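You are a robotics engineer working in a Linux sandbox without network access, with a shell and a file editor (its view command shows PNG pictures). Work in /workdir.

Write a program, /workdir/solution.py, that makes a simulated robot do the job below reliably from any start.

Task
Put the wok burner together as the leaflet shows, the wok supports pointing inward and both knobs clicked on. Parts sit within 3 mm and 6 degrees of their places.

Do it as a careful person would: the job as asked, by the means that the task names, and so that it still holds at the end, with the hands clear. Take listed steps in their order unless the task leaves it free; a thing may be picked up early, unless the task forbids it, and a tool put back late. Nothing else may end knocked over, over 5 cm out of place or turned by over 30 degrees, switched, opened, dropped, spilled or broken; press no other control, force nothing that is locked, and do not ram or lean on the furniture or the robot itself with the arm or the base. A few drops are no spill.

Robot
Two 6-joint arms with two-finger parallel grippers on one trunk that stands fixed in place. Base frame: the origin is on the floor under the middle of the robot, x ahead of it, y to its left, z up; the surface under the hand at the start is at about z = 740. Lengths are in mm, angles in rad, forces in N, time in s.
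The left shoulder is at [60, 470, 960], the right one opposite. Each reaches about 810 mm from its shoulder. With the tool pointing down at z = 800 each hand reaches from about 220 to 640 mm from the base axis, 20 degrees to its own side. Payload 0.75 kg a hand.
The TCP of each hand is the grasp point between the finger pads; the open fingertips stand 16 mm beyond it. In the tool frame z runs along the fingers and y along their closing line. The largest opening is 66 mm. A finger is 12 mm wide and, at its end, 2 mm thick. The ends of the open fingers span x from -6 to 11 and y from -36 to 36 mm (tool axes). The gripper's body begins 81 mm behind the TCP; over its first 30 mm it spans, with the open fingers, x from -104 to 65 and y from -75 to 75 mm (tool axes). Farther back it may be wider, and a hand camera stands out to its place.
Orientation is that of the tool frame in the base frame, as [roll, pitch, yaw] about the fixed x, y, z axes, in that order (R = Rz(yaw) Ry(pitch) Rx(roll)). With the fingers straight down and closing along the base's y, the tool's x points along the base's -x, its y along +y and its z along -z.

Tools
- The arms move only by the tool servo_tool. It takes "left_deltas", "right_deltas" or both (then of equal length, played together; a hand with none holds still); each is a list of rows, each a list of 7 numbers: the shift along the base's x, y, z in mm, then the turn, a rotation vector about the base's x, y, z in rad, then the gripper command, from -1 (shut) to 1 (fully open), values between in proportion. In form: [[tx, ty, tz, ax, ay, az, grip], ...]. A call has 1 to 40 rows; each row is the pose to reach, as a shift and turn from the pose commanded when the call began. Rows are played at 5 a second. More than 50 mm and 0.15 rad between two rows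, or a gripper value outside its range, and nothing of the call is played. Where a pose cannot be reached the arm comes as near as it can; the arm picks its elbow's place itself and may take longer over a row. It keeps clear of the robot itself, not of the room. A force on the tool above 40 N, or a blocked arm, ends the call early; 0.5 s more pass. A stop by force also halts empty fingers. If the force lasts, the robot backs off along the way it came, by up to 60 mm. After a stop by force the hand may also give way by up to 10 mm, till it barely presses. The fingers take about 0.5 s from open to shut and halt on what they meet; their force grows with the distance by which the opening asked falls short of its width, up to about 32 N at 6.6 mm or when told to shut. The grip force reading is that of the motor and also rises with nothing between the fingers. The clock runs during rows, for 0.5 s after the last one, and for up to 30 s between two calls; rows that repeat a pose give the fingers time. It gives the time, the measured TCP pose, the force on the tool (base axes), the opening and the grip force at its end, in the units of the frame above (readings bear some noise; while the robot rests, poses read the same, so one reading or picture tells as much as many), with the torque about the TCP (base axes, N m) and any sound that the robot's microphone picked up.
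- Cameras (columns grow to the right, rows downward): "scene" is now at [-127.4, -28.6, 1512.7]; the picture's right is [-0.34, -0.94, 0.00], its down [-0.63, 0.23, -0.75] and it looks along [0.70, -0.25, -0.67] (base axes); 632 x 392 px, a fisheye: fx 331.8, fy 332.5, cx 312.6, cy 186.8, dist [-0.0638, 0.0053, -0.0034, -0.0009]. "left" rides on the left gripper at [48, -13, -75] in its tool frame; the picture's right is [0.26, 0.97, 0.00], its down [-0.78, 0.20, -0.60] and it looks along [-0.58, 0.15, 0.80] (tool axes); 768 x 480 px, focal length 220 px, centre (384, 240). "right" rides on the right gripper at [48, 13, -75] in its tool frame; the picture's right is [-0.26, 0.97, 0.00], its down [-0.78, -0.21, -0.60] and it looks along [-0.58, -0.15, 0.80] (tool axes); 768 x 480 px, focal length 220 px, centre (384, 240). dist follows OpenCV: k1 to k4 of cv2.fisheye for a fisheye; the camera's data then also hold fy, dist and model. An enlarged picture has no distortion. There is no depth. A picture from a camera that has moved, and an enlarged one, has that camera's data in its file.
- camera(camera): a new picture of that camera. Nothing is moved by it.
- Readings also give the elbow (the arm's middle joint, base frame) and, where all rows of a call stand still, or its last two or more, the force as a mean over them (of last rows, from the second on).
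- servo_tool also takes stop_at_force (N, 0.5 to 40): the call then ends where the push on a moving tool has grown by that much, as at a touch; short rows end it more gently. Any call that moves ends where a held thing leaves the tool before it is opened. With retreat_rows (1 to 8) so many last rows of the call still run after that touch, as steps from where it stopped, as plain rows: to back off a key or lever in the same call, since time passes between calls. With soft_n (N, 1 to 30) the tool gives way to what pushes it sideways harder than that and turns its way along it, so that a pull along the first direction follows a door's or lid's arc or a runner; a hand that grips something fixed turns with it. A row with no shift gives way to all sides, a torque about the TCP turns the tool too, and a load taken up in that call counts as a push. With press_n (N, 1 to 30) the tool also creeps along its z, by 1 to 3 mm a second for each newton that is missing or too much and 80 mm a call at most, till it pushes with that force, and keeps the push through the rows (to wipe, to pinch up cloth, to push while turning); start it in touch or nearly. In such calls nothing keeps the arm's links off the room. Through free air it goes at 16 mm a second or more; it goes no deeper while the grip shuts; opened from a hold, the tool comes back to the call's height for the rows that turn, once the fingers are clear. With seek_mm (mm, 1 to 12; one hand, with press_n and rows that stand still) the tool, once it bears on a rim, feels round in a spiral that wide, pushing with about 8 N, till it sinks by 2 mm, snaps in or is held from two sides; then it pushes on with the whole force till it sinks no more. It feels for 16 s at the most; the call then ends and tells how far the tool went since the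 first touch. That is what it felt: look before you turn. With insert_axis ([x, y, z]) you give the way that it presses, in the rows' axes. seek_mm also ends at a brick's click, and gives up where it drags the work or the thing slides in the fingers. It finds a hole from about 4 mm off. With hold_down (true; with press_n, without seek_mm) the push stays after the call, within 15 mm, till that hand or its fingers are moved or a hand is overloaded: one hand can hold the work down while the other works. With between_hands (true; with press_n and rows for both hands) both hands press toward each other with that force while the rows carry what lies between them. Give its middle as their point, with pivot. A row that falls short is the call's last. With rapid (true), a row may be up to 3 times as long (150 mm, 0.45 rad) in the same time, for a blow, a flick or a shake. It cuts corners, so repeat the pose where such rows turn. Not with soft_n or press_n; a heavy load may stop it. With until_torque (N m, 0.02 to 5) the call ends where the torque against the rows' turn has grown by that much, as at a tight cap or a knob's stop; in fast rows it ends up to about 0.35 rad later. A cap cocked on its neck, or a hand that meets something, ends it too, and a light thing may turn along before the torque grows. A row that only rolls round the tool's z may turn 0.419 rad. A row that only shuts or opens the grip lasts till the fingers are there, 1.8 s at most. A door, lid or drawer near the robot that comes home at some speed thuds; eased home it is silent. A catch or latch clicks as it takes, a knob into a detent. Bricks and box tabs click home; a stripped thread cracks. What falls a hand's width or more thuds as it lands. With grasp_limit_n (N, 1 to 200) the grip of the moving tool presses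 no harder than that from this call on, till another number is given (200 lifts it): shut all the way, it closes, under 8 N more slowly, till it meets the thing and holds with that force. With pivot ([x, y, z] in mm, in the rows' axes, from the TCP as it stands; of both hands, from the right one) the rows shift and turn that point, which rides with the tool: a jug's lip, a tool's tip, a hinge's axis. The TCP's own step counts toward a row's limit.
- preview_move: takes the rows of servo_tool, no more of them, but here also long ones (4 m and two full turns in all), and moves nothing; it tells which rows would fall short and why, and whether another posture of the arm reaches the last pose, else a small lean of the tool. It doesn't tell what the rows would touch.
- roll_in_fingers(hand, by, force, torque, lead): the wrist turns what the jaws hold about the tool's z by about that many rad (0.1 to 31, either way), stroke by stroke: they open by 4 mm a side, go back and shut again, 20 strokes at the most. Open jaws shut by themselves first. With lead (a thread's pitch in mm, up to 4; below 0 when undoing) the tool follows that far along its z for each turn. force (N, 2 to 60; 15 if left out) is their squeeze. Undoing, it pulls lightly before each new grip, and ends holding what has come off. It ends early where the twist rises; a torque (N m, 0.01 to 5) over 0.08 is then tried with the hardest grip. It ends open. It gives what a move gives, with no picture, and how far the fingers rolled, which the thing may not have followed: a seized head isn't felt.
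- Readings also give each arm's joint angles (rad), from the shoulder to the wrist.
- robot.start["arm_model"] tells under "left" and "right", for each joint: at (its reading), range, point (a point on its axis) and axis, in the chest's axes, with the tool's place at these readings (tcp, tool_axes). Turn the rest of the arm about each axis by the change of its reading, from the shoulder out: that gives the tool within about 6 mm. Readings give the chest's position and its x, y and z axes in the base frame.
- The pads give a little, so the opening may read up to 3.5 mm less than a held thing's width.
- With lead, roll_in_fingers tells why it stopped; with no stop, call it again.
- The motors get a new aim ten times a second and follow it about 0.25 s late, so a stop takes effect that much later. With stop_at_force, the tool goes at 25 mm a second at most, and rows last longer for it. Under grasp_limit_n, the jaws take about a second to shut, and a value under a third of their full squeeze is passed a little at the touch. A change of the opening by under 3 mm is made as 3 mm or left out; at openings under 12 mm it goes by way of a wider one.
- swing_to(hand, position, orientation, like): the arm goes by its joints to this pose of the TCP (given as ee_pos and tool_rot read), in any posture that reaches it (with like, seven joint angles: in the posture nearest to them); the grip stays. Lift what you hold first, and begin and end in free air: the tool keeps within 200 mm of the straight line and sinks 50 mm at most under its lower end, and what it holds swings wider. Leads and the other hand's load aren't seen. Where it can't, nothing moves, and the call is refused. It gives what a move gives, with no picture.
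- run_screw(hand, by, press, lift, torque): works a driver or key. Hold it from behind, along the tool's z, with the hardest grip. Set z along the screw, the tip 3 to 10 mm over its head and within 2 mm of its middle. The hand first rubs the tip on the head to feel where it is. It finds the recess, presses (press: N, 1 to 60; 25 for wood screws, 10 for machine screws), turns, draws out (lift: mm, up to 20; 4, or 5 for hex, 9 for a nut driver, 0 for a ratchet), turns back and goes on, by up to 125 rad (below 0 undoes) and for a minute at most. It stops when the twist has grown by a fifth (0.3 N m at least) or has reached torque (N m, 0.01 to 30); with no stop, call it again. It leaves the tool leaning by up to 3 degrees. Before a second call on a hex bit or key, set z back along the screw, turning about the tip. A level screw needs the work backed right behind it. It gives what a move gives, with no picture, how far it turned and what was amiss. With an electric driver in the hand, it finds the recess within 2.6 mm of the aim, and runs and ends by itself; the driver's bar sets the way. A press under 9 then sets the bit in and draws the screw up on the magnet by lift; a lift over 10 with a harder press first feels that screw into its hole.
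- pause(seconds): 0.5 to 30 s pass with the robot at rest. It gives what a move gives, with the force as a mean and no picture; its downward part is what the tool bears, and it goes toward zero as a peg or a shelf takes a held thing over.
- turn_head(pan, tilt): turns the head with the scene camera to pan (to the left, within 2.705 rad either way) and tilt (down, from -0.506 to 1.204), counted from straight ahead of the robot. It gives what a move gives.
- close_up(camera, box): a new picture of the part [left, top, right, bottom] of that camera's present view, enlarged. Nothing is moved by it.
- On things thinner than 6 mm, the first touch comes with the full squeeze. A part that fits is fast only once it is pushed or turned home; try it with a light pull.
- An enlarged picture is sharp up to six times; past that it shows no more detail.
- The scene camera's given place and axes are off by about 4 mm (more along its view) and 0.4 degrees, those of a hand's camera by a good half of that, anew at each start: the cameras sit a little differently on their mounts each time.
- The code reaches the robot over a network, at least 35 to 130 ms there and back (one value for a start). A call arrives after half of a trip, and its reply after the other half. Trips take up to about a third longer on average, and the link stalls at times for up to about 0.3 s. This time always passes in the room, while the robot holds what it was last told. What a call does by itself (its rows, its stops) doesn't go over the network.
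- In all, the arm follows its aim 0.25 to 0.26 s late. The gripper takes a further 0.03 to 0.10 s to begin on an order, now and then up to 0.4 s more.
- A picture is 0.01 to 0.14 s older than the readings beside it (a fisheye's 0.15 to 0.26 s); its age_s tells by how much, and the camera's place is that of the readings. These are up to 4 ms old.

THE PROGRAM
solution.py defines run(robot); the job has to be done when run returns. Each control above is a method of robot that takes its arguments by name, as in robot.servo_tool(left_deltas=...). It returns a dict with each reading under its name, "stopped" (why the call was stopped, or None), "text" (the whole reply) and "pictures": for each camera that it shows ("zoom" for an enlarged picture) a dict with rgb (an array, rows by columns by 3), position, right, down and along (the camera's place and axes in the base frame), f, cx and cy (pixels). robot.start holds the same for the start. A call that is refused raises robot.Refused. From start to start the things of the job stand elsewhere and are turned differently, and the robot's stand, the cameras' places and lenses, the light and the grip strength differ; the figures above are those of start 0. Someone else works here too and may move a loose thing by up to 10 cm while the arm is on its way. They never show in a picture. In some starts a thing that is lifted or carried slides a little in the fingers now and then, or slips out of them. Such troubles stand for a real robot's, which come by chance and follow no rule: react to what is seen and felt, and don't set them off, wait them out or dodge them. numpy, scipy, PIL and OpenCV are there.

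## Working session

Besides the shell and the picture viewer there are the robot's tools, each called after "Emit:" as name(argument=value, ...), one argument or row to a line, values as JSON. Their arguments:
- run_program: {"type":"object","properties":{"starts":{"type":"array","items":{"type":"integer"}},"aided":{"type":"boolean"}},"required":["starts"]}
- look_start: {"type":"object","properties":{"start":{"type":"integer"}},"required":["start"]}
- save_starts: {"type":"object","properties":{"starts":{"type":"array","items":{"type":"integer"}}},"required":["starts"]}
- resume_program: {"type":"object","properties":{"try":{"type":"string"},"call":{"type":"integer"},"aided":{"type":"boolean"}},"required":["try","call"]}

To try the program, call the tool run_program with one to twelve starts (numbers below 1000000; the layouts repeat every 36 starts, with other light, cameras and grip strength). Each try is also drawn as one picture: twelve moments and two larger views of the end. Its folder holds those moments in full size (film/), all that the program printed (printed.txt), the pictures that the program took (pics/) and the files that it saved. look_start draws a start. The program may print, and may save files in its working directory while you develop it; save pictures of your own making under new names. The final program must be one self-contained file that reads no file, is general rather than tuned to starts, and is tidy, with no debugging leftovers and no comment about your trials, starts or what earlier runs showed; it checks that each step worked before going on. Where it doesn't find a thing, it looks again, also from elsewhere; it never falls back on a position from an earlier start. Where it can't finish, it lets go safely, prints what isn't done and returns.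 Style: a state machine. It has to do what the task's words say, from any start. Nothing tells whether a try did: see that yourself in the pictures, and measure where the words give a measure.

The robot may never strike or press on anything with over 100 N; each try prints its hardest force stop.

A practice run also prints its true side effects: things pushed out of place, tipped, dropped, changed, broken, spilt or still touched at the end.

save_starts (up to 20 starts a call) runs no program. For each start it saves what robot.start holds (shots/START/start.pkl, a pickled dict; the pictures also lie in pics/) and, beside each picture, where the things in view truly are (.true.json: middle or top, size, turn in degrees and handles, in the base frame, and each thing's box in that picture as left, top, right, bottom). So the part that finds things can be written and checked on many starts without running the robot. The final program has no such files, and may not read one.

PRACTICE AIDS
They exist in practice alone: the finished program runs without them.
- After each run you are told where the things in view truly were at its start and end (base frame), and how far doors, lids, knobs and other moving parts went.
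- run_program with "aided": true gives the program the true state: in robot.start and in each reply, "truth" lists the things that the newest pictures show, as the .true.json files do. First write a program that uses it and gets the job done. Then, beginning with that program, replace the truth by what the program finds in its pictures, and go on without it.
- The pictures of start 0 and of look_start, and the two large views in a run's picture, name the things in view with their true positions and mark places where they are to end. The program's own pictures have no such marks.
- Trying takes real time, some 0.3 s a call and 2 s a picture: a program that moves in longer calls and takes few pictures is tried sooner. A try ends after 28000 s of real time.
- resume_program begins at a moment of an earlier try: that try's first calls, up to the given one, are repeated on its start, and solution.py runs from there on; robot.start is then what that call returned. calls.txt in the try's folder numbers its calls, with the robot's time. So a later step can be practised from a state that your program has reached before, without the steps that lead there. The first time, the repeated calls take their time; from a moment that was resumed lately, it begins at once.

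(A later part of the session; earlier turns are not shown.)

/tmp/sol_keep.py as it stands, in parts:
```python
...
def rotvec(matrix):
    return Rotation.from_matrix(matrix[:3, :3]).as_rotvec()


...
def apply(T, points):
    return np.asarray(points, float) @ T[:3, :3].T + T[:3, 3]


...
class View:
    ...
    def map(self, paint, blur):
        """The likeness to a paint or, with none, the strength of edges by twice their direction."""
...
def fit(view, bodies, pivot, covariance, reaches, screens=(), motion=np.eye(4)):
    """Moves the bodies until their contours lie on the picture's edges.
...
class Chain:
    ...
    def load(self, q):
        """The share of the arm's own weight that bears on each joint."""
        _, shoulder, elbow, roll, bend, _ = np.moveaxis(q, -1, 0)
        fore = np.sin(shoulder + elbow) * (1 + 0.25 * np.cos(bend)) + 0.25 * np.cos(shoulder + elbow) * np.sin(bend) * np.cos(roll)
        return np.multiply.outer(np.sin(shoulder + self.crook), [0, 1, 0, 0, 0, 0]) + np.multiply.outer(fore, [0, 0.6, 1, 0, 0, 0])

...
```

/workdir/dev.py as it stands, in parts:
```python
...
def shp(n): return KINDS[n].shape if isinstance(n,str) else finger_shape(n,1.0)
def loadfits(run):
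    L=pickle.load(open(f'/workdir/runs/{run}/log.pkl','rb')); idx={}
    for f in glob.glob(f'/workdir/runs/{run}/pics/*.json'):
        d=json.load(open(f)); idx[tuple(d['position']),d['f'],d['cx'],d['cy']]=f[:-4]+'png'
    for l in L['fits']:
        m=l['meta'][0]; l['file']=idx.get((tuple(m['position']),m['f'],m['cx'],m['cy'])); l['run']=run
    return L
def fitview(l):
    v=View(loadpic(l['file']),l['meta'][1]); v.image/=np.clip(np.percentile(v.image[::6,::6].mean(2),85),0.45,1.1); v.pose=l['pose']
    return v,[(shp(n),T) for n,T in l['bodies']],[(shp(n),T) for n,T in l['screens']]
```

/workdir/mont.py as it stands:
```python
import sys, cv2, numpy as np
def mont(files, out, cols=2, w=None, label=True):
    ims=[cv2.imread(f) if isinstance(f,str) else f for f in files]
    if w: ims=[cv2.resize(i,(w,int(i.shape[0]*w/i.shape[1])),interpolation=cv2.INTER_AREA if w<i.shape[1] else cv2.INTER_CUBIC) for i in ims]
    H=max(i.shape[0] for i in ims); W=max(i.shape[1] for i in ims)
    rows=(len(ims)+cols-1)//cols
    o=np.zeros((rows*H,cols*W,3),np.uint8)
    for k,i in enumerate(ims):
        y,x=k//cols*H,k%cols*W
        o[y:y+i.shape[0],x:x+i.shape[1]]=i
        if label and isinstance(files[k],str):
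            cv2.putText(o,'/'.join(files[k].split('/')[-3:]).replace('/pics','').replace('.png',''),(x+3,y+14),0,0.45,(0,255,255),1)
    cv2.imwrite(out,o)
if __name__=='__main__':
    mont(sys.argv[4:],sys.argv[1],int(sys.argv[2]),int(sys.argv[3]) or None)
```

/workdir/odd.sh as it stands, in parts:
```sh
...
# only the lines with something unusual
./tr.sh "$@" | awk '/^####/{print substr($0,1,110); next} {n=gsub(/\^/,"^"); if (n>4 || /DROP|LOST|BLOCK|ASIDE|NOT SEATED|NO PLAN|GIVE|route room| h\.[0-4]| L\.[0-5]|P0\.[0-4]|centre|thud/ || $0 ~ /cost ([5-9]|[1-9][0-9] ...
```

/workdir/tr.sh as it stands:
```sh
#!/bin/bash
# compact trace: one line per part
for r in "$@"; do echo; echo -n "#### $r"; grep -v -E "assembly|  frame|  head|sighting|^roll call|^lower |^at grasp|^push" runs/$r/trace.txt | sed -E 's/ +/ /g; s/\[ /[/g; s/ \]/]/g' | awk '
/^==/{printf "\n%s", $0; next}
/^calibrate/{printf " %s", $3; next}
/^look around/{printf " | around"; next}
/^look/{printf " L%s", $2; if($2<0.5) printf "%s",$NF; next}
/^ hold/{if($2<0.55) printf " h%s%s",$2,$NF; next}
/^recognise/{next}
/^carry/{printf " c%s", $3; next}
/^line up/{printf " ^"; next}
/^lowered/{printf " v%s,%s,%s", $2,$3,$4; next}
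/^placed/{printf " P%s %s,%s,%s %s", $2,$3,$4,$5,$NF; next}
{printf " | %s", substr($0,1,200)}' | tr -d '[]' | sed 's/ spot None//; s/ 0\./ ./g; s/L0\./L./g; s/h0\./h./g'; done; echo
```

```bash
cd /workdir && cat > an20.py <<'E'
from dev import *
np.set_printoptions(precision=1, suppress=True, linewidth=200)
def one(run):
    L=loadfits(run); out=[]
    for l in L['fits']:
        if l['tag']!='locate' or l['bodies'][0][0]!='frame' or not l['file']: continue
        if l['screens'][-1][0]!='wind ring' : continue
        if any(n=='wok support' and T[2,3]>790 for n,T in l['screens']): continue
        v,b,s=fitview(l)
        caps=[(shp(n),T) for n,T in l['screens'] if n in('small cap','large cap') and T[2,3]>790]
        s2=[x for x in s if not any(x[1] is c[1] for c in caps)]
        ring=l['screens'][-1][1][:3,3]
        st=l['step']; t0=time.time()
        a=fit(v,b,l['pivot'],l['covariance'],(2*st,st,1.2,.8),s); t1=time.time()
        c=fit(v,b+caps,l['pivot'],l['covariance'],(2*st,st,1.2,.8),s2); t2=time.time()
        out.append('%s %d q %.2f n %d %s | q %.2f n %d %s %s t %.2f %.2f'%(run,l['n'],a.quality,a.count,apply(a.motion,ring)-ring,c.quality,c.count,apply(c.motion,ring)-ring,np.degrees(rotvec(c.motion)),t1-t0,t2-t1))
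    return out[:6]
import multiprocessing as mp, os
with mp.Pool(4) as p:
    for o in p.map(one,[os.path.basename(r) for r in sorted(glob.glob('runs/02[45]_*'))]): print('\n'.join(o))
E
nproc; OMP_NUM_THREADS=1 python3 an20.py
```

```text
2
024_start1 87 q 0.07 n 132 [ 1.6 -0.1  0.4] | q 0.09 n 336 [1.5 0.4 0.8] [-0.2  0.   0.3] t 0.13 0.35
024_start1 88 q 0.73 n 128 [-0.3 -0.5  0.4] | q 0.73 n 330 [-0.2 -0.3  0.3] [ 0.   0.1 -0.1] t 0.06 0.29
024_start1 89 q 0.71 n 138 [ 0.3  0.3 -0.5] | q 0.69 n 296 [ 0.4  0.5 -0.4] [0.2 0.2 0. ] t 0.14 0.39
024_start1 90 q 0.68 n 135 [0.4 0.1 0.4] | q 0.65 n 234 [0.5 0.3 0.6] [0.  0.  0.1] t 0.14 0.24
024_start1 91 q 0.68 n 134 [-0.2 -0.  -0.1] | q 0.65 n 227 [-0.1  0.1  0.1] [ 0.1  0.  -0. ] t 0.13 0.19
024_start1 92 q 0.68 n 135 [-0.4 -0.2  0. ] | q 0.66 n 239 [-0.3 -0.1  0.2] [ 0.1 -0.  -0.1] t 0.17 0.24
024_start10 89 q 0.83 n 150 [-0.  -2.6 -1.2] | q 0.74 n 339 [ 0.4 -3.7 -1.8] [-0.6  0.4 -0.1] t 0.14 0.34
024_start10 90 q 0.80 n 148 [ 0.2 -0.4 -0.4] | q 0.76 n 345 [ 0.5 -1.1 -0.7] [ 0.1  0.2 -0.3] t 0.15 0.35
024_start10 91 q 0.81 n 130 [-0.3 -0.1  0. ] | q 0.68 n 307 [-0.1 -0.8 -0.2] [ 0.1  0.1 -0.3] t 0.19 0.32
024_start10 92 q 0.81 n 123 [ 0.4 -0.3  0. ] | q 0.65 n 240 [ 0.5 -0.5 -0.2] [ 0.   0.  -0.1] t 0.13 0.24
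024_start10 93 q 0.85 n 135 [-0.4  0.2 -0.6] | q 0.75 n 445 [-0.2 -0.2 -0.7] [ 0.   0.  -0.1] t 0.12 0.16
024_start10 93 q 0.65 n 55 [ 0.1 -0.1  0.1] | q 0.74 n 367 [ 0.2 -0.3  0. ] [-0.  -0.  -0.2] t 0.08 0.29
024_start12 5 q 0.89 n 809 [-1.2 -2.3 -4.9] | q 0.89 n 809 [-1.2 -2.3 -4.9] [-0.6  0.6  0.3] t 0.18 0.12
024_start12 5 q 0.89 n 809 [ 0.  0. -0.] | q 0.89 n 809 [ 0.  0. -0.] [ 0.  0. -0.] t 0.25 0.21
024_start12 6 q 0.88 n 740 [-0.2 -0.2  0.7] | q 0.88 n 740 [-0.2 -0.2  0.7] [-0. -0. -0.] t 0.20 0.27
024_start12 6 q 0.88 n 740 [-0.  0. -0.] | q 0.88 n 740 [-0.  0. -0.] [-0. -0. -0.] t 0.21 0.18
024_start12 7 q 0.90 n 753 [-23.2  -6.8 -17.8] | q 0.90 n 753 [-23.2  -6.8 -17.8] [-2.5  0.6  4.3] t 0.19 0.14
024_start12 7 q 0.90 n 753 [ 0. -0. -0.] | q 0.90 n 753 [ 0. -0. -0.] [-0.  0. -0.] t 0.21 0.17
024_start14 99 q 0.63 n 180 [-1.1 -1.1 -2.1] | q 0.73 n 382 [-1.2 -3.1 -2.2] [-0.2  0.2 -0.4] t 0.19 0.39
024_start14 100 q 0.65 n 185 [ 0.1 -0.2  0.4] | q 0.74 n 438 [ 0.1 -1.   0.4] [ 0.2  0.1 -0.4] t 0.15 0.35
024_start14 101 q 0.60 n 158 [ 0. -0. -0.] | q 0.74 n 362 [-0.  -0.8 -0.2] [ 0.2  0.  -0.3] t 0.06 0.18
024_start14 102 q 0.58 n 120 [ 0.5 -0.3  0.1] | q 0.74 n 289 [ 0.3 -1.  -0.3] [ 0.2  0.  -0.3] t 0.13 0.28
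024_start14 103 q 0.57 n 118 [-0.1  0.2 -0.4] | q 0.76 n 286 [-0.1 -0.4 -0.4] [ 0.3  0.  -0.3] t 0.11 0.27
024_start14 104 q 0.54 n 121 [-0.1  0.1  0. ] | q 0.74 n 287 [-0.1 -0.5  0. ] [ 0.2  0.  -0.3] t 0.12 0.23
024_start15 88 q 0.92 n 94 [-1.1 -1.1 -1.9] | q 0.84 n 333 [-1.1 -1.1 -1.9] [-0.2  0.2  0.1] t 0.10 0.27
024_start15 89 q 0.89 n 101 [-0.   0.1  0.1] | q 0.83 n 377 [0.1 0.1 0. ] [-0.1 -0.1  0.1] t 0.11 0.28
024_start15 90 q 0.88 n 81 [0.2 0.1 0.3] | q 0.84 n 332 [ 0.2 -0.  -0.3] [-0.   0.   0.1] t 0.11 0.29
024_start15 91 q 0.85 n 78 [-0.   0.4 -0.2] | q 0.85 n 246 [ 0.   0.3 -1. ] [-0.1  0.1  0.1] t 0.07 0.20
024_start15 92 q 0.86 n 80 [ 0.2 -0.3 -0.4] | q 0.86 n 271 [ 0.1 -0.3 -0.4] [-0.1  0.1  0.1] t 0.10 0.37
024_start15 93 q 0.88 n 80 [ 0.1  0.  -0. ] | q 0.86 n 269 [-0. -0. -0.] [-0.1  0.1  0.1] t 0.11 0.30
024_start16 5 q 0.31 n 822 [ 14.7 -14.4   7.7] | q 0.31 n 822 [ 14.7 -14.4   7.7] [-0.6 -3.6 -1.5] t 0.20 0.21
024_start16 5 q 0.83 n 802 [-0. -0. -0.] | q 0.83 n 802 [-0. -0. -0.] [-0. -0.  0.] t 0.18 0.24
024_start16 6 q 0.82 n 790 [-0.5  1.4  0.3] | q 0.82 n 790 [-0.5  1.4  0.3] [0.1 0.1 0.1] t 0.24 0.23
024_start16 6 q 0.82 n 790 [-0.  0.  0.] | q 0.82 n 790 [-0.  0.  0.] [ 0.  0. -0.] t 0.20 0.20
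024_start16 7 q 0.91 n 748 [18.1  0.4 18.2] | q 0.91 n 748 [18.1  0.4 18.2] [ 2.9 -0.8 -2.8] t 0.19 0.16
024_start16 7 q 0.91 n 748 [0.2 0.1 0.1] | q 0.91 n 748 [0.2 0.1 0.1] [ 0. -0. -0.] t 0.19 0.16
024_start17 89 q 0.06 n 83 [ 1.4 -1.5  5.5] | q 0.06 n 83 [ 1.4 -1.5  5.5] [-0.5 -0.3  0.1] t 0.13 0.18
024_start17 90 q 0.77 n 95 [ 0.4 -0.5 -0.3] | q 0.77 n 95 [ 0.4 -0.5 -0.3] [ 0.1 -0.1  0.3] t 0.12 0.17
024_start17 91 q 0.81 n 96 [-1.1  0.7 -3.2] | q 0.81 n 96 [-1.1  0.7 -3.2] [0.4 0.1 0.2] t 0.09 0.16
024_start17 92 q 0.61 n 68 [-1.3 -0.7 -0.9] | q 0.57 n 162 [-0.2 -1.5 -2.5] [-0.2 -0.5  0.6] t 0.11 0.19
024_start17 93 q 0.85 n 84 [ 3.1 -0.6  1. ] | q 0.85 n 84 [ 3.1 -0.6  1. ] [-0.1 -0.3  0.5] t 0.09 0.13
024_start17 94 q 0.88 n 81 [-0.1  0.1 -0.7] | q 0.88 n 81 [-0.1  0.1 -0.7] [ 0.1 -0.   0.2] t 0.09 0.13
024_start5 96 q 0.67 n 170 [-4.3 -3.4 -1.5] | q 0.71 n 356 [-4.2 -3.5 -1.2] [-0.   0.1 -0.3] t 0.12 0.24
024_start5 97 q 0.70 n 180 [-0.1  0.1 -0. ] | q 0.72 n 398 [-0.  -0.1  0.2] [ 0.1  0.1 -0.1] t 0.14 0.34
024_start5 98 q 0.65 n 141 [-0.1 -0.  -0.2] | q 0.70 n 332 [-0.1 -0.1  0.1] [ 0.1  0.  -0.1] t 0.12 0.36
024_start5 99 q 0.65 n 128 [-0.  -0.3 -0.2] | q 0.70 n 266 [ 0.  -0.4 -0. ] [ 0.1  0.  -0.1] t 0.15 0.21
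024_start5 100 q 0.66 n 124 [ 0.1  0.  -0.2] | q 0.71 n 263 [ 0.2 -0.   0.1] [ 0.1  0.  -0.1] t 0.11 0.21
024_start5 101 q 0.65 n 122 [-0.1  0.   0. ] | q 0.70 n 262 [-0.1  0.   0.4] [ 0.1  0.  -0.1] t 0.13 0.23
025_start13 104 q 0.87 n 170 [-0.5  3.9 -2. ] | q 0.86 n 350 [-0.4  4.3 -1.7] [-0.  -0.1  0.6] t 0.12 0.31
025_start13 105 q 0.87 n 172 [0.  0.1 0.2] | q 0.86 n 382 [0.1 0.4 0.5] [-0.2 -0.   0.1] t 0.15 0.19
025_start13 106 q 0.79 n 137 [0.3 0.1 0.2] | q 0.84 n 312 [0.4 0.4 0.7] [-0.1 -0.   0.1] t 0.15 0.30
025_start13 107 q 0.72 n 116 [0.3 0.1 0.1] | q 0.80 n 246 [0.4 0.4 0.3] [-0.1 -0.   0.2] t 0.16 0.25
025_start13 108 q 0.78 n 158 [-0.1 -0.  -0.4] | q 0.77 n 435 [-0.1  0.  -0.3] [-0.1  0.1  0.1] t 0.16 0.33
025_start13 108 q 0.84 n 159 [-0.   0.1  0. ] | q 0.79 n 434 [0.  0.1 0.2] [-0.   0.1  0. ] t 0.15 0.28
025_start17 106 q 0.90 n 101 [ 0.1 -4.4 -2.1] | q 0.76 n 374 [-0.5 -4.5 -1.1] [-0.3  0.2  0. ] t 0.12 0.29
025_start17 107 q 0.84 n 112 [-0.3 -0.1  1. ] | q 0.77 n 393 [-0.7 -0.1  1.1] [ 0.1 -0.1  0. ] t 0.11 0.26
025_start17 108 q 0.89 n 76 [0.1 0.3 0.2] | q 0.80 n 337 [-0.4  0.4 -0.1] [-0.  -0.  -0.1] t 0.07 0.19
025_start17 109 q 0.86 n 74 [ 0.2  0.1 -0.4] | q 0.81 n 279 [-0.2  0.1 -0.5] [-0.1 -0.  -0.1] t 0.11 0.28
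025_start17 110 q 0.91 n 72 [ 0.1 -0.1  0.1] | q 0.80 n 280 [-0.4 -0.1  0.3] [-0.1  0.  -0.1] t 0.15 0.25
025_start17 111 q 0.92 n 89 [ 0.2 -0.2 -0.2] | q 0.76 n 369 [-0.5 -0.3  0.6] [-0.1  0.   0.1] t 0.09 0.25
025_start18 93 q 0.91 n 91 [ 0.1 -0.1 -1.1] | q 0.79 n 307 [ 1.2  0.1 -1.4] [0.1 0.2 0.3] t 0.11 0.28
025_start18 94 q 0.89 n 93 [0.1 0.1 0.3] | q 0.79 n 361 [ 1.   0.2 -0. ] [ 0.2  0.5 -0.2] t 0.07 0.25
025_start18 95 q 0.93 n 68 [-0.   0.1 -0. ] | q 0.81 n 306 [ 0.9  0.3 -0.5] [ 0.1  0.5 -0.2] t 0.10 0.26
025_start18 96 q 0.90 n 61 [0.3 0.2 0.1] | q 0.83 n 255 [ 1.1  0.3 -0.4] [ 0.1  0.4 -0.2] t 0.09 0.26
025_start18 97 q 0.93 n 88 [ 0.4 -0.4  0.2] | q 0.78 n 362 [ 0.9 -0.2  0.3] [ 0.1  0.4 -0.3] t 0.12 0.28
025_start18 97 q 0.88 n 61 [ 0.  -0.  -0.1] | q 0.77 n 335 [ 0.6  0.  -0.1] [ 0.   0.4 -0.4] t 0.10 0.29
025_start19 84 q 0.77 n 89 [ 3.1 -1.9  0.9] | q 0.83 n 356 [ 3.2 -2.1  1.1] [-0.2 -0.5  0.6] t 0.12 0.29
025_start19 85 q 0.88 n 80 [ 0.3 -0.  -0. ] | q 0.84 n 351 [-0.  -0.2  0.2] [ 0.2 -0.1  0.1] t 0.16 0.36
025_start19 86 q 0.85 n 79 [-0.2 -0.3  0.7] | q 0.83 n 329 [-0.2 -0.4  0.5] [ 0.1 -0.1  0.1] t 0.08 0.26
025_start19 87 q 0.86 n 75 [-0.3  0.1  0.1] | q 0.85 n 261 [-0.4  0.1 -0.1] [ 0.1  0.1 -0. ] t 0.10 0.25
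025_start19 88 q 0.88 n 74 [ 0.1  0.  -0.2] | q 0.84 n 310 [ 0.1 -0.1 -0.6] [0.1 0.  0.1] t 0.07 0.21
025_start19 89 q 0.89 n 76 [-0.2  0.2  0.3] | q 0.86 n 310 [-0.2  0.2 -0.3] [ 0. -0.  0.] t 0.06 0.19
025_start2 88 q 0.79 n 88 [-0.9  2.5 -0.7] | q 0.77 n 315 [-0.6  2.6 -0.4] [ 0.7 -0.4 -0.1] t 0.10 0.20
025_start2 89 q 0.69 n 95 [ 0.1 -0.1  0.2] | q 0.76 n 322 [0.3 0.  0.4] [ 0.  -0.4 -0. ] t 0.10 0.19
025_start2 90 q 0.63 n 97 [-0.1  0.3 -0.4] | q 0.71 n 268 [-0.   0.3 -0.4] [ 0.  -0.3  0. ] t 0.13 0.28
025_start2 91 q 0.59 n 113 [ 0.   0.3 -0.1] | q 0.62 n 200 [ 0.1  0.4 -0.2] [ 0.  -0.1  0.1] t 0.13 0.24
025_start2 92 q 0.62 n 92 [ 0.2 -0.2  0.3] | q 0.71 n 266 [ 0.3 -0.1  0.5] [-0.  -0.2 -0.1] t 0.14 0.27
025_start2 93 q 0.62 n 108 [-0.2 -0.4 -0.2] | q 0.69 n 282 [-0.1 -0.2 -0.2] [-0.1 -0.1  0. ] t 0.14 0.30
025_start3 89 q 0.80 n 64 [-1.7 -0.1 -3.2] | q 0.75 n 263 [-2.5 -0.3 -2.7] [0.1 0.4 0.2] t 0.10 0.21
025_start3 90 q 0.69 n 70 [ 0.1 -0.   0. ] | q 0.73 n 285 [-0.3 -0.1  0.2] [0.  0.  0.1] t 0.10 0.23
025_start3 91 q 0.46 n 49 [-0.1 -0.3  0.2] | q 0.67 n 233 [-0.1 -0.4  0.3] [-0.1  0.2 -0.2] t 0.10 0.20
025_start3 92 q 0.58 n 59 [ 0.3  0.3 -0.1] | q 0.22 n 245 [-0.8 -0.1  0.1] [ 0.3 -0.3 -0. ] t 0.11 0.18
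025_start3 93 q 0.53 n 66 [ 0.2  0.9 -1. ] | q 0.22 n 252 [-0.7  0.3  0.4] [ 0.3 -0.2 -0. ] t 0.12 0.22
025_start3 94 q 0.50 n 65 [ 0.4  0.6 -0.5] | q 0.21 n 251 [-0.7 -0.1  0.6] [ 0.3 -0.4 -0.1] t 0.11 0.29
025_start4 88 q 0.79 n 163 [ 2.1  0.  -2. ] | q 0.80 n 344 [ 2.2 -0.2 -1.8] [ 0.3 -0.4 -0.5] t 0.14 0.29
025_start4 89 q 0.78 n 166 [0.1 0.  0.3] | q 0.82 n 405 [ 0.2 -0.2  0.3] [ 0.1  0.1 -0.1] t 0.13 0.34
025_start4 90 q 0.77 n 155 [ 0.  -0.1  0.2] | q 0.81 n 367 [ 0.2 -0.2  0.4] [ 0.1  0.1 -0.1] t 0.14 0.27
025_start4 91 q 0.80 n 115 [0.2 0.1 0.4] | q 0.82 n 297 [0.2 0.  0.5] [ 0.1  0.1 -0.1] t 0.16 0.32
025_start4 92 q 0.78 n 126 [ 0.1 -0.3 -0. ] | q 0.81 n 308 [ 0.1 -0.4  0.1] [ 0.1  0.1 -0.1] t 0.15 0.30
025_start4 93 q 0.77 n 127 [-0.1  0.2 -0.1] | q 0.82 n 309 [-0.   0.   0.1] [ 0.1  0.1 -0.1] t 0.16 0.27
025_start8 95 q 0.83 n 161 [-0.3  2.3 -1.7] | q 0.80 n 375 [-0.2  2.7 -1.1] [ 0.1  0.1 -1.1] t 0.08 0.12
025_start8 96 q 0.88 n 160 [ 0.  -0.   0.3] | q 0.82 n 396 [0.1 0.3 0.7] [-0.4  0.  -0.1] t 0.06 0.20
025_start8 97 q 0.82 n 130 [-0.   0.4  0.4] | q 0.81 n 307 [0.  0.7 0.6] [-0.3  0.1  0. ] t 0.15 0.21
025_start8 98 q 0.80 n 116 [-0.1  0.3  0.2] | q 0.75 n 254 [-0.1  0.6  0.3] [-0.2  0.1  0. ] t 0.07 0.18
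025_start8 99 q 0.79 n 115 [-0.   0.   0.1] | q 0.75 n 253 [-0.   0.4  0.1] [-0.2  0.1  0. ] t 0.09 0.16
025_start8 100 q 0.82 n 114 [-0.1 -0.3  0. ] | q 0.77 n 246 [-0.1  0.1  0.1] [-0.2  0.1  0. ] t 0.08 0.14
```

```bash
cd /workdir && awk '/== wind ring/{f=1} f' runs/025_start3/trace.txt | grep -v -E "searched|assembly|stops so far: [0-9], the hardest at [0-9]+ N$" | cut -c1-330 | sed -n '34,200p' | grep -v -E "^  hold|^line up" | head -70; cat runs/025_start3/printed.txt
```

```text
BLOCKED line_up stopped in row 4 (left hand): the force on the tool passed its limit at 40 N (the readings are from after the stop); the commanded pose is now the measured one
carry cost 1.13
lower 3 [ 1.7 -4.  16.2]
lower 3 [ 1.8 -3.9 16.1]
lowered [ 0.1 -2.7 17.3] tilt 1.48
lower -0.41 [-2.1 -2.   5.9]
lower -1.07 [-2.4 -1.6  3.9]
lowered [-3.8 -0.7  5.8] tilt 0.27
lower -0.36 [-4.3 -0.8  6.3]
lower -0.67 [-3.4 -1.5  6.2]
lowered [-4.9 -0.8  6.8] tilt 0.31
PUT ASIDE 1.14 [544.3 179.4 740.3] [0. 0. 1.]
!! stops so far: 2, the hardest at 40 N stopped in row 4 (left hand): the force on the tool passed its limit at 40 N (the readings are from after the stop); the commanded pose is now the measured one
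BLOCKED set_down stopped in row 4 (left hand): the force on the tool passed its limit at 40 N (the readings are from after the stop); the commanded pose is now the measured one
PUT ASIDE 1.06 [524.3 179.4 740.2] [0. 0. 1.]
BLOCKED set_down out of reach
PUT ASIDE 0.79 [524.3 179.4 740.2] [0. 0. 1.]
BLOCKED set_down out of reach
PUT ASIDE 0.68 [544.3 179.4 740.3] [0. 0. 1.]
BLOCKED set_down out of reach
PUT ASIDE 0.63 [544.3 179.4 740.3] [0. 0. 1.]
BLOCKED set_down out of reach
BLOCKED abandon out of reach
  sighting wind ring 0.35 [ 750.2 -132.6  770.1] [0. 0. 1.] False
  sighting wok support 0.96 [ 548.7 -454.   757. ] [0. 0. 1.] True
  sighting wok support 0.96 [ 686.8 -395.3  757. ] [0. 0. 1.] True #128
  sighting wind ring 0.61 [521.  154.8 770.1] [0. 0. 1.] True
  sighting wok support 0.97 [481.2 408.3 757. ] [0. 0. 1.] True
  sighting wok support 0.97 [378.9 365.6 757. ] [0. 0. 1.] True
  sighting black knob 0.96 [647.5 409.1 751. ] [0. 0. 1.] True
  sighting red knob 0.88 [388.6 105.5 751. ] [0. 0. 1.] True #129 #130
not done: 1 x wind ring
not done: 4 x wok support
not done: 1 x red knob
not done: 1 x black knob
```

```bash
cd /workdir && awk '/PUT ASIDE/{f=1} f' runs/025_start3/trace.txt | cut -c1-420 | head -24; python3 - <<'E'
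import pickle, numpy as np
np.set_printoptions(precision=3, suppress=True, linewidth=200)
M=pickle.load(open('/workdir/runs/025_start3/log.pkl','rb'))['moves']
for m in M[-16:]: print(m['by'],m['end'],m['cmd'],m['trim'])
E
```

```text
PUT ASIDE 1.14 [544.3 179.4 740.3] [0. 0. 1.]
!! stops so far: 1, the hardest at 40 N
!! stops so far: 2, the hardest at 40 N stopped in row 4 (left hand): the force on the tool passed its limit at 40 N (the readings are from after the stop); the commanded pose is now the measured one
BLOCKED set_down stopped in row 4 (left hand): the force on the tool passed its limit at 40 N (the readings are from after the stop); the commanded pose is now the measured one
PUT ASIDE 1.06 [524.3 179.4 740.2] [0. 0. 1.]
!! stops so far: 3, the hardest at 40 N
!! left hand out of reach, approached as far as the arm can: row 1 (row 1: the arm is stretched; short by 28.0 mm and 0.035 rad) stops so far: 3, the hardest at 40 N
BLOCKED set_down out of reach
PUT ASIDE 0.79 [524.3 179.4 740.2] [0. 0. 1.]
!! left hand out of reach, approached as far as the arm can: row 1 (row 1: the arm is stretched; short by 25.0 mm and 0.017 rad) stops so far: 4, the hardest at 40 N
BLOCKED set_down out of reach
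PUT ASIDE 0.68 [544.3 179.4 740.3] [0. 0. 1.]
!! stops so far: 5, the hardest at 40 N
!! left hand out of reach, approached as far as the arm can: row 1 (row 1: the arm is stretched; short by 23.0 mm and 0.017 rad) stops so far: 5, the hardest at 40 N
BLOCKED set_down out of reach
PUT ASIDE 0.63 [544.3 179.4 740.3] [0. 0. 1.]
!! stops so far: 6, the hardest at 40 N
!! left hand out of reach, approached as far as the arm can: row 1 (row 1: the arm is stretched; short by 24.0 mm and 0.035 rad) stops so far: 6, the hardest at 40 N
BLOCKED set_down out of reach
!! left hand out of reach, approached as far as the arm can: row 1 (row 1: the arm is stretched; short by 12.0 mm and 0.07 rad) stops so far: 6, the hardest at 40 N
!! stops so far: 6, the hardest at 40 N
!! left hand out of reach, approached as far as the arm can: row 1 (row 1: the arm is stretched; short by 29.0 mm and 0.017 rad) stops so far: 6, the hardest at 40 N
BLOCKED abandon out of reach
!! stops so far: 6, the hardest at 40 N
['nudge', 'line_up', 'run'] [-0.838  1.017  0.815  0.38   0.967 -0.595] [-0.83   1.027  0.811  0.379  0.971 -0.576] [-0.     0.037  0.011 -0.002  0.011  0.023]
['nudge', 'line_up', 'run'] [-0.837  1.03   0.786  0.369  0.994 -0.574] [-0.83   1.045  0.77   0.369  1.009 -0.558] [-0.     0.037  0.011 -0.002  0.011  0.023]
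['nudge', 'line_up', 'run'] [-0.837  1.044  0.755  0.361  1.022 -0.561] [-0.83   1.059  0.739  0.361  1.038 -0.539] [-0.     0.037  0.011 -0.002  0.011  0.023]
['nudge', 'line_up', 'run'] [-0.837  1.063  0.712  0.354  1.061 -0.551] [-0.829  1.074  0.706  0.354  1.068 -0.526] [-0.     0.037  0.011 -0.002  0.011  0.023]
['nudge', 'line_up', 'run'] [-0.836  1.081  0.673  0.345  1.094 -0.537] [-0.829  1.096  0.658  0.354  1.107 -0.515] [-0.     0.037  0.011 -0.002  0.011  0.023]
['nudge', 'aim_at', 'lower'] [-0.835  1.086  0.666  0.346  1.093 -0.535] [-0.828  1.112  0.691  0.356  1.066 -0.53 ] [-0.     0.037  0.011 -0.002  0.011  0.023]
['nudge', 'aim_at', 'lower'] [-0.835  1.086  0.668  0.348  1.084 -0.532] [-0.827  1.113  0.691  0.355  1.065 -0.527] [-0.     0.037  0.011 -0.002  0.011  0.023]
['follow', 'glide', 'check_depth'] [-0.835  1.088  0.631  0.328  1.128 -0.498] [-0.827  1.048  0.653  0.338  1.114 -0.503] [-0.     0.037  0.011 -0.002  0.011  0.023]
['nudge', 'line_up', 'run'] [-0.816  1.081  0.666  0.278  1.089 -0.473] [-0.809  1.04   0.687  0.281  1.074 -0.462] [-0.     0.037  0.011 -0.002  0.011  0.023]
['nudge', 'line_up', 'run'] [-0.816  1.118  0.59   0.273  1.148 -0.451] [-0.807  1.12   0.596  0.281  1.144 -0.436] [0.001 0.034 0.015 0.001 0.008 0.02 ]
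['nudge', 'line_up', 'run'] [-0.822  1.101  0.627  0.298  1.12  -0.468] [-0.823  1.061  0.641  0.311  1.115 -0.458] [0.001 0.034 0.015 0.001 0.008 0.02 ]
['follow', 'travel', 'set_down'] [-0.826  1.092  0.49   0.279  1.29  -0.408] [-0.823  1.039  0.508  0.28   1.274 -0.414] [0.001 0.034 0.015 0.001 0.008 0.02 ]
['follow', 'travel', 'set_down'] [-0.741  1.02   0.455  0.207  1.517 -0.281] [ 0.057 -0.651  2.215 -0.01   1.403  0.058] [0.001 0.034 0.015 0.001 0.008 0.02 ]
['follow', 'travel', 'set_down'] [-0.563  1.016  0.482  0.164  1.7   -0.161] [ 0.057 -0.651  2.215 -0.01   1.403  0.058] [0.001 0.034 0.015 0.001 0.008 0.02 ]
['follow', 'travel', 'set_down'] [-0.499  1.026  0.449  0.151  1.783 -0.115] [ 0.057 -0.651  2.215 -0.01   1.403  0.058] [0.001 0.034 0.015 0.001 0.008 0.02 ]
['follow', 'park', 'survey'] [ 0.04  -0.646  2.225  0.054  1.387 -0.015] [ 0.031 -0.657  2.225  0.061  1.381 -0.024] [0. 0. 0. 0. 0. 0.]
```

```bash
cd /workdir && for r in runs/0{1[0-9],2[0-5]}_*; do [ -f $r/trace.txt ] && ./tr.sh $(basename $r) | grep -E "DROP OUT|ASIDE" | cut -c1-260 | sed "s#^#$(basename $r) #" | sed -E 's/ \|  searched [.0-9]+ [.0-9]+//g; s/( \| around)+/ | around+/g'; done | head -60
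```

```text
016_start3 == black knob left 647. 406. seat 0 lean 25.00 cost 1.20 L.44#13 L.46#14 | DROP OUT gap .00
016_start3 == black knob left 643.1 407.4 seat 0 lean 25.00 cost 1.21 L.43#15 L.52 | DROP OUT gap .00
016_start3 == black knob left 642.9 407.1 seat 0 lean 25.00 cost 1.21 L.41#17 L.52 | DROP OUT gap .00
016_start3 == black knob left 642.8 407. seat 0 lean 25.00 cost 1.21 L.49#19 L.53 | DROP OUT gap .00
018_start1 == small cap right 482.8 -310.9 seat 5 lean 5.00 cost .17 L.84 L.82 c0.19 | !! stopped in row 4 (right hand): the held thing left the tool; the commanded pose is now the measured one | BLOCKED carry stopped in row 4 (right hand): the held thing left the tool; 
018_start10 == burner head right 356.6 102. seat 0 lean 25.00 cost 1.29 L.89 L.90 | BLOCKED grip fell short c0.08 | !! stops so far: 2, the hardest at 40 N stopped in row 4 (right hand): the force on the tool passed its limit at 40 N (the readings are from after the stop)
018_start4 == wok support right 391.8 -435.3 seat 3 lean 5.00 cost 1.62 L.57 L.51 h.49#111 c0.68 h.44#113 ^ h.39#114 ^ h.39#115 v-0.4,0.5,17.2 h.44#116 ^ h.42#117 ^ h.40#118 v-0.4,0.5,17.2 h.40#119 ^ h.40#120 ^ h.39#121 ^ h.39#122 v-0.5,0.5,17.3 h.42#123 ^ h.40#124 v2.,2
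018_start5 == burner head right 283.8 140.3 seat 0 lean 25.00 cost 1.45 L.90 L.91 | BLOCKED grip fell short c0.13 | !! stops so far: 2, the hardest at 40 N stopped in row 3 (right hand): the force on the tool passed its limit at 40 N (the readings are from after the stop
019_start0 == wok support right 477.4 -447.3 seat 0 lean 35.00 cost 2.71 L.97 L.99 | TUMBLE 489.7 -436.7 811.9 . -0.7 .7 | DROP OUT gap 55.20 | LOST
019_start1 == drip pan right 575.5 -529.1 seat 0 lean 21.56 cost .20 L.82 L.86 | !! stopped in row 6 (right hand): the held thing left the tool; the commanded pose is now the measured one | BLOCKED grip stopped in row 6 (right hand): the held thing left the tool; the com
019_start1 == red knob left 458.2 321.6 seat 0 lean 20.00 cost 1.41 L.87 L.88 c0.55 ^ ^ ^ ^ ^ ^ v-1.1,-4.2,13.5 ^ ^ ^ v-0.6,-1.9,13.2 ^ | PUT ASIDE 270.3 .8 | set down 3.8 1.5 7.2
019_start2 == burner head right 260.4 102.4 seat 0 lean 30.00 cost 3.77 L.87 L.90 | TUMBLE 259.7 126.2 772.4 .3 .4 .9 | DROP OUT gap 41.40 | LOST
019_start2 == large cap right 283.3 -437.3 seat 0 lean 10.00 cost .60 L.77 L.76 | TUMBLE 273.9 -447.7 815.4 -0.7 -0.1 .7 | DROP OUT gap 58.50 | LOST
019_start2 == small cap right 612.7 -448. seat 0 lean 5.00 cost .10 L.86 L.82 | TUMBLE 582.2 -449.3 768.8 .4 -0.1 .9 | DROP OUT gap 50.80 | LOST
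019_start2 == small cap right 309.9 -300. seat 3 lean 5.00 cost .46 L.80 L.78 | TUMBLE 242.6 -350.3 762.9 .2 .1 1. | DROP OUT gap 51.50 | LOST
019_start2 == small cap right 293. -504.2 seat 4 lean 10.00 cost .69 L.77 L.75 | TUMBLE 283.3 -508.3 812.8 -0.7 .1 .7 | DROP OUT gap 50.80 | LOST
019_start3 == wok support right 687.1 -395.1 seat 3 lean 30.00 cost 2.46 L.96 L.94 | TUMBLE 695.4 -415.2 813.3 -0. -0.7 .7 | DROP OUT gap 55.20 | LOST
019_start4 == red knob left 254.2 318.6 seat 0 lean 5.00 cost .48 L.76 L.74 | TUMBLE 241.2 327.8 815.5 -0.6 .4 .7 | !! heard: thud | DROP OUT gap 55.60 | !! heard: thud | LOST | around+ | NO PLAN red knob | NO PLAN red knob | NO PLAN red knob
019_start5 == burner head left 283.5 140.1 seat 0 lean 30.00 cost 4.86 L.86 L.90 | TUMBLE 300. 164.1 771.4 .4 .3 .9 | DROP OUT gap 41.30 | LOST
019_start5 == large cap right 390.7 -501.6 seat 0 lean .00 cost .14 L.76 L.81 | TUMBLE 366.7 -499.6 814.6 -0.7 -0. .7 | DROP OUT gap 58.80 | LOST
019_start5 == small cap right 514.1 -550.9 seat 3 lean 10.00 cost .10 L.82 L.81 | TUMBLE 488.6 -546.9 814. -0.7 .1 .7 | DROP OUT gap 51.40 | LOST
019_start5 == small cap right 286. -279.6 seat 4 lean .00 cost .42 L.79 L.79 | TUMBLE 270.2 -292.1 816.1 -0.6 -0.4 .7 | DROP OUT gap 51.00 | LOST
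019_start5 == small cap right 222.8 -176.9 seat 4 lean 5.00 cost .45 L.89 L.82 | TUMBLE 201.6 -176.1 810.9 -0.7 .2 .7 | DROP OUT gap 51.20 | LOST
019_start7 == red knob left 319.2 315.9 seat 0 lean 10.00 cost 1.27 L.80 L.72 | TUMBLE 308.9 307.3 807.7 -0.6 -0.3 .7 | !! heard: thud, thud | DROP OUT gap 55.60 | LOST | around+ | NO PLAN 
020_start11 == wok support right 350. -540.4 seat 2 lean 5.00 cost 1.25 L.99 L.99 c0.03 | !! stopped in row 6 (right hand): the held thing left the tool; the commanded pose is now the measured one | BLOCKED carry stopped in row 6 (right hand): the held thing left the tool
020_start13 == burner head right 483.6 116.1 seat 0 lean 45.00 cost 17.67 L.88 L.91 | !! stops so far: 1, the hardest at 40 N stopped in row 6 (right hand): the force on the tool passed its limit at 40 N (the readings are from after the stop); the commanded pose is now th
020_start16 == burner head left 392.7 156.3 seat 0 lean 45.00 cost 6.68 L.81 L.86 | DROP OUT gap 31.00 | LOST | around+ | !! heard: thud, thud, thud stopped in row 4 (left hand): the held thing left the tool; the commanded pose is now the measured one |
020_start6 == small cap right 617.4 -148.2 seat 4 lean 20.00 cost 3.56 L.87 L.83 c0.03 | !! stopped in row 11 (right hand): the held thing left the tool; the commanded pose is now the measured one | BLOCKED carry stopped in row 11 (right hand): the held thing left the to
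020_start6 == small cap right 443. -423.7 seat None spot 521.5 -419.8 lean 55.00 cost 8.26 L.71 L.66 | !! stopped in row 4 (right hand): the held thing left the tool; the commanded pose is now the measured one | BLOCKED set_down stopped in row 4 (right hand): the held th
021_start1 == red knob left 458.4 321.6 seat 0 lean 20.00 cost 1.31 L.87 L.86 c0.00 ^ ^ ^ | TRIAL .3,0.2,11.6 1.7,-2.2,10.8 2.6,-5.1,9.2 3.3,-6.8,6.8 | seen -0. .2 10.2 tilt 31.9 F 12 0 ^ | PUT ASIDE 261. 160.7 | set down 1.4 3. 4.
021_start1 == red knob left 261. 160.7 seat 0 lean 15.00 cost .82 L.84 L.81 c0.54 ^ ^ h.31#26 | TRIAL .0,1.0,12.5 1.3,-2.2,12.5 2.5,-3.3,11.2 3.6,-4.0,9.7 5.3,-6.4,6.7 | seen 4.1 -6.1 6.6 tilt 1.6 F 16 0 h.44#27 ^ | PUT ASIDE 242.3 -19.6 | !! left hand out of reach, appr
021_start13 == wind ring right 489.5 99.4 seat 0 lean 55.00 cost 8.27 L.81 L.90 c1.00 ^ ^ ^ ^ v0.3,2.6,5.6 ^ v1.6,3.3,6.3 ^ ^ v2.3,3.,7.1 ^ ^ v0.9,4.8,7.8 ^ ^ v-1.5,3.9,7.6 ^ ^ v2.1,2.3,8. ^ v0.1,5.,8. ^ ^ v0.1,2.,7.9 | PUT ASIDE 594.1 -320.9 | set down 1.7 4. 9.3
021_start5 == red knob left 514.5 351.8 seat 0 lean 10.00 cost .13 L.81 L.84 c0.00 ^ ^ | TRIAL -0.6,-0.7,11.6 -0.8,-1.1,3.6 | seen -0. -0.5 4.3 tilt .1 F 5 0 ^ ^ | TRIAL 1.3,1.3,12.8 2.6,1.8,11.7 3.1,2.1,11.2 4.0,2.6,10.1 5.4,3.2,8.6 | seen 1.2 1.2 10.8 tilt 21.6 F 22 0 
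021_start9 == red knob left 413.8 485.6 seat 0 lean .00 cost .13 L.84 L.84 c0.00 ^ ^ | TRIAL -0.4,0.3,12.7 -0.5,0.0,2.4 | seen -0.6 .4 2. tilt 1.2 F 4 0 ^ ^ | TRIAL -0.2,-0.8,12.5 -1.2,-0.0,3.3 | seen -0.6 .4 3. tilt .1 F 4 0 ^ ^ | TRIAL .5,-0.4,12.9 1.3,-0.2,11.6 2.4,-0
023_start17 == black knob right 354.8 15.3 seat 0 lean 5.00 cost .12 L.63 L.61 c0.08 ^ ^ | TRIAL B .2,-0.6,10.7 .7,-0.9,8.9 .5,-0.8,7.3 | seen .6 -0.2 7.8 tilt .7 swung .2 F 6 0 ^ ^ | TRIAL A -0.0,-0.9,7.8 | seen -0. -0.1 8. tilt .6 swung .4 F 6 0 ^ ^ | TRIAL B .3,-1.2,10
023_start37 == black knob right 221.6 -104.6 seat 0 lean 20.00 cost 2.39 L.68 L.60 h.49#74 c0.44 ^ ^ | TRIAL B -0.8,0.3,12.6 -1.3,0.4,10.3 -1.3,0.3,9.4 -1.0,0.3,8.7 -1.0,0.1,7.3 | seen -0.2 -0.5 7.1 tilt .9 swung 1.2 F 8 0 ^ ^ ^ ^ | TRIAL A -1.4,0.5,7.9 | seen -0.4 -0.4 7
023_start48 == red knob left 417.8 472.3 seat 0 lean .00 cost .16 L.75 L.81 c0.00 ^ ^ | TRIAL B -0.7,-0.4,10.3 -0.6,-0.3,7.0 | seen -0.7 .3 7.2 tilt .1 swung .1 F 4 0 ^ ^ | TRIAL A .6,-0.0,12.4 .6,-0.1,12.2 1.2,-0.2,12.1 | seen .5 .2 12.1 tilt .8 swung .8 F 16 0 ^ ^ ^ ^ ^
024_start12 == wind ring left 534.9 258.2 seat 0 lean 10.00 cost .02 L.76 L.81 c0.01 | !! stopped in row 6 (left hand): the held thing left the tool; the commanded pose is now the measured one | BLOCKED carry stopped in row 6 (left hand): the held thing left the tool; the
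024_start16 == burner head right 322.9 30.4 seat 0 lean 15.00 cost 1.02 L.93 L.92 | !! stopped in row 4 (right hand): the held thing left the tool; the commanded pose is now the measured one | BLOCKED grip stopped in row 4 (right hand): the held thing left the tool; the c
024_start16 == wind ring left 575.6 160.4 seat 0 lean 40.00 cost 4.14 L.58 L.59 c0.18 ^ ^ ^ ^ h.45#110 v-1.1,-1.2,6.3 h.48#111 ^ ^ | PUT ASIDE 1.79 540.6 150.4 740.2 -0. -0. 1. | set down -6.3 -6.3 12.9
024_start17 == wind ring left 482.8 107.1 seat 0 lean 40.00 cost 3.97 L.61 L.55 c2.72 ^ ^ ^ ^ ^ ^ v-3.1,-3.,20.6 ^ ^ ^ ^ ^ ^ | PUT ASIDE 1.86 433. 75.4 740.2 . -0. 1. | BLOCKED set_down fell short | PUT ASIDE 1.86 413. 75.4 740.2 . -0. 1. | !! stops so
024_start5 == red knob left 514.3 351.8 seat 0 lean 10.00 cost .60 L.81 L.86 c0.51 ^ ^ v2.2,-3.,10.6 |  searche
025_start13 == black knob left 478. 232.1 seat 0 lean 40.00 cost 3.73 L.72 L.57 c1.14 ^ ^ ^ ^ v0.,0.2,5.7 | !! left hand out of reach, approached as far as the arm can: row 1 (row 1: the arm can't take that pose from this posture; short by .0 mm and .052 rad) | BLOCKED re
025_start18 == red knob left 314.4 234.7 seat 0 lean 20.00 cost 3.19 L.88 L.80 c2.75 ^ ^ ^ ^ v0.2,0.1,8.7 ^ ^ ^ v0.3,-0.,9.1 ^ ^ v0.1,-0.2,8.3 ^ ^ ^ v0.8,-0.5,3.8 | !! left hand out of reach, approached as far as the arm can: row 1 (row 1: the arm can't take that pose fro
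025_start3 == wind ring left 592.9 216.4 seat 0 lean 25.00 cost 1.89 L.79 L.81 c0.32 ^ ^ ^ ^ ^ ^ v-0.6,-7.2,22.9 ^ ^ ^ |  searched 
025_start8 == small cap right 331.8 -145.3 seat 5 lean 20.00 cost 1.25 L.86 L.84 c2.05 ^ | PUT ASIDE .77 479.9 -135.4 739.9 -0. . 1. | set down 1. .9 1.5
```

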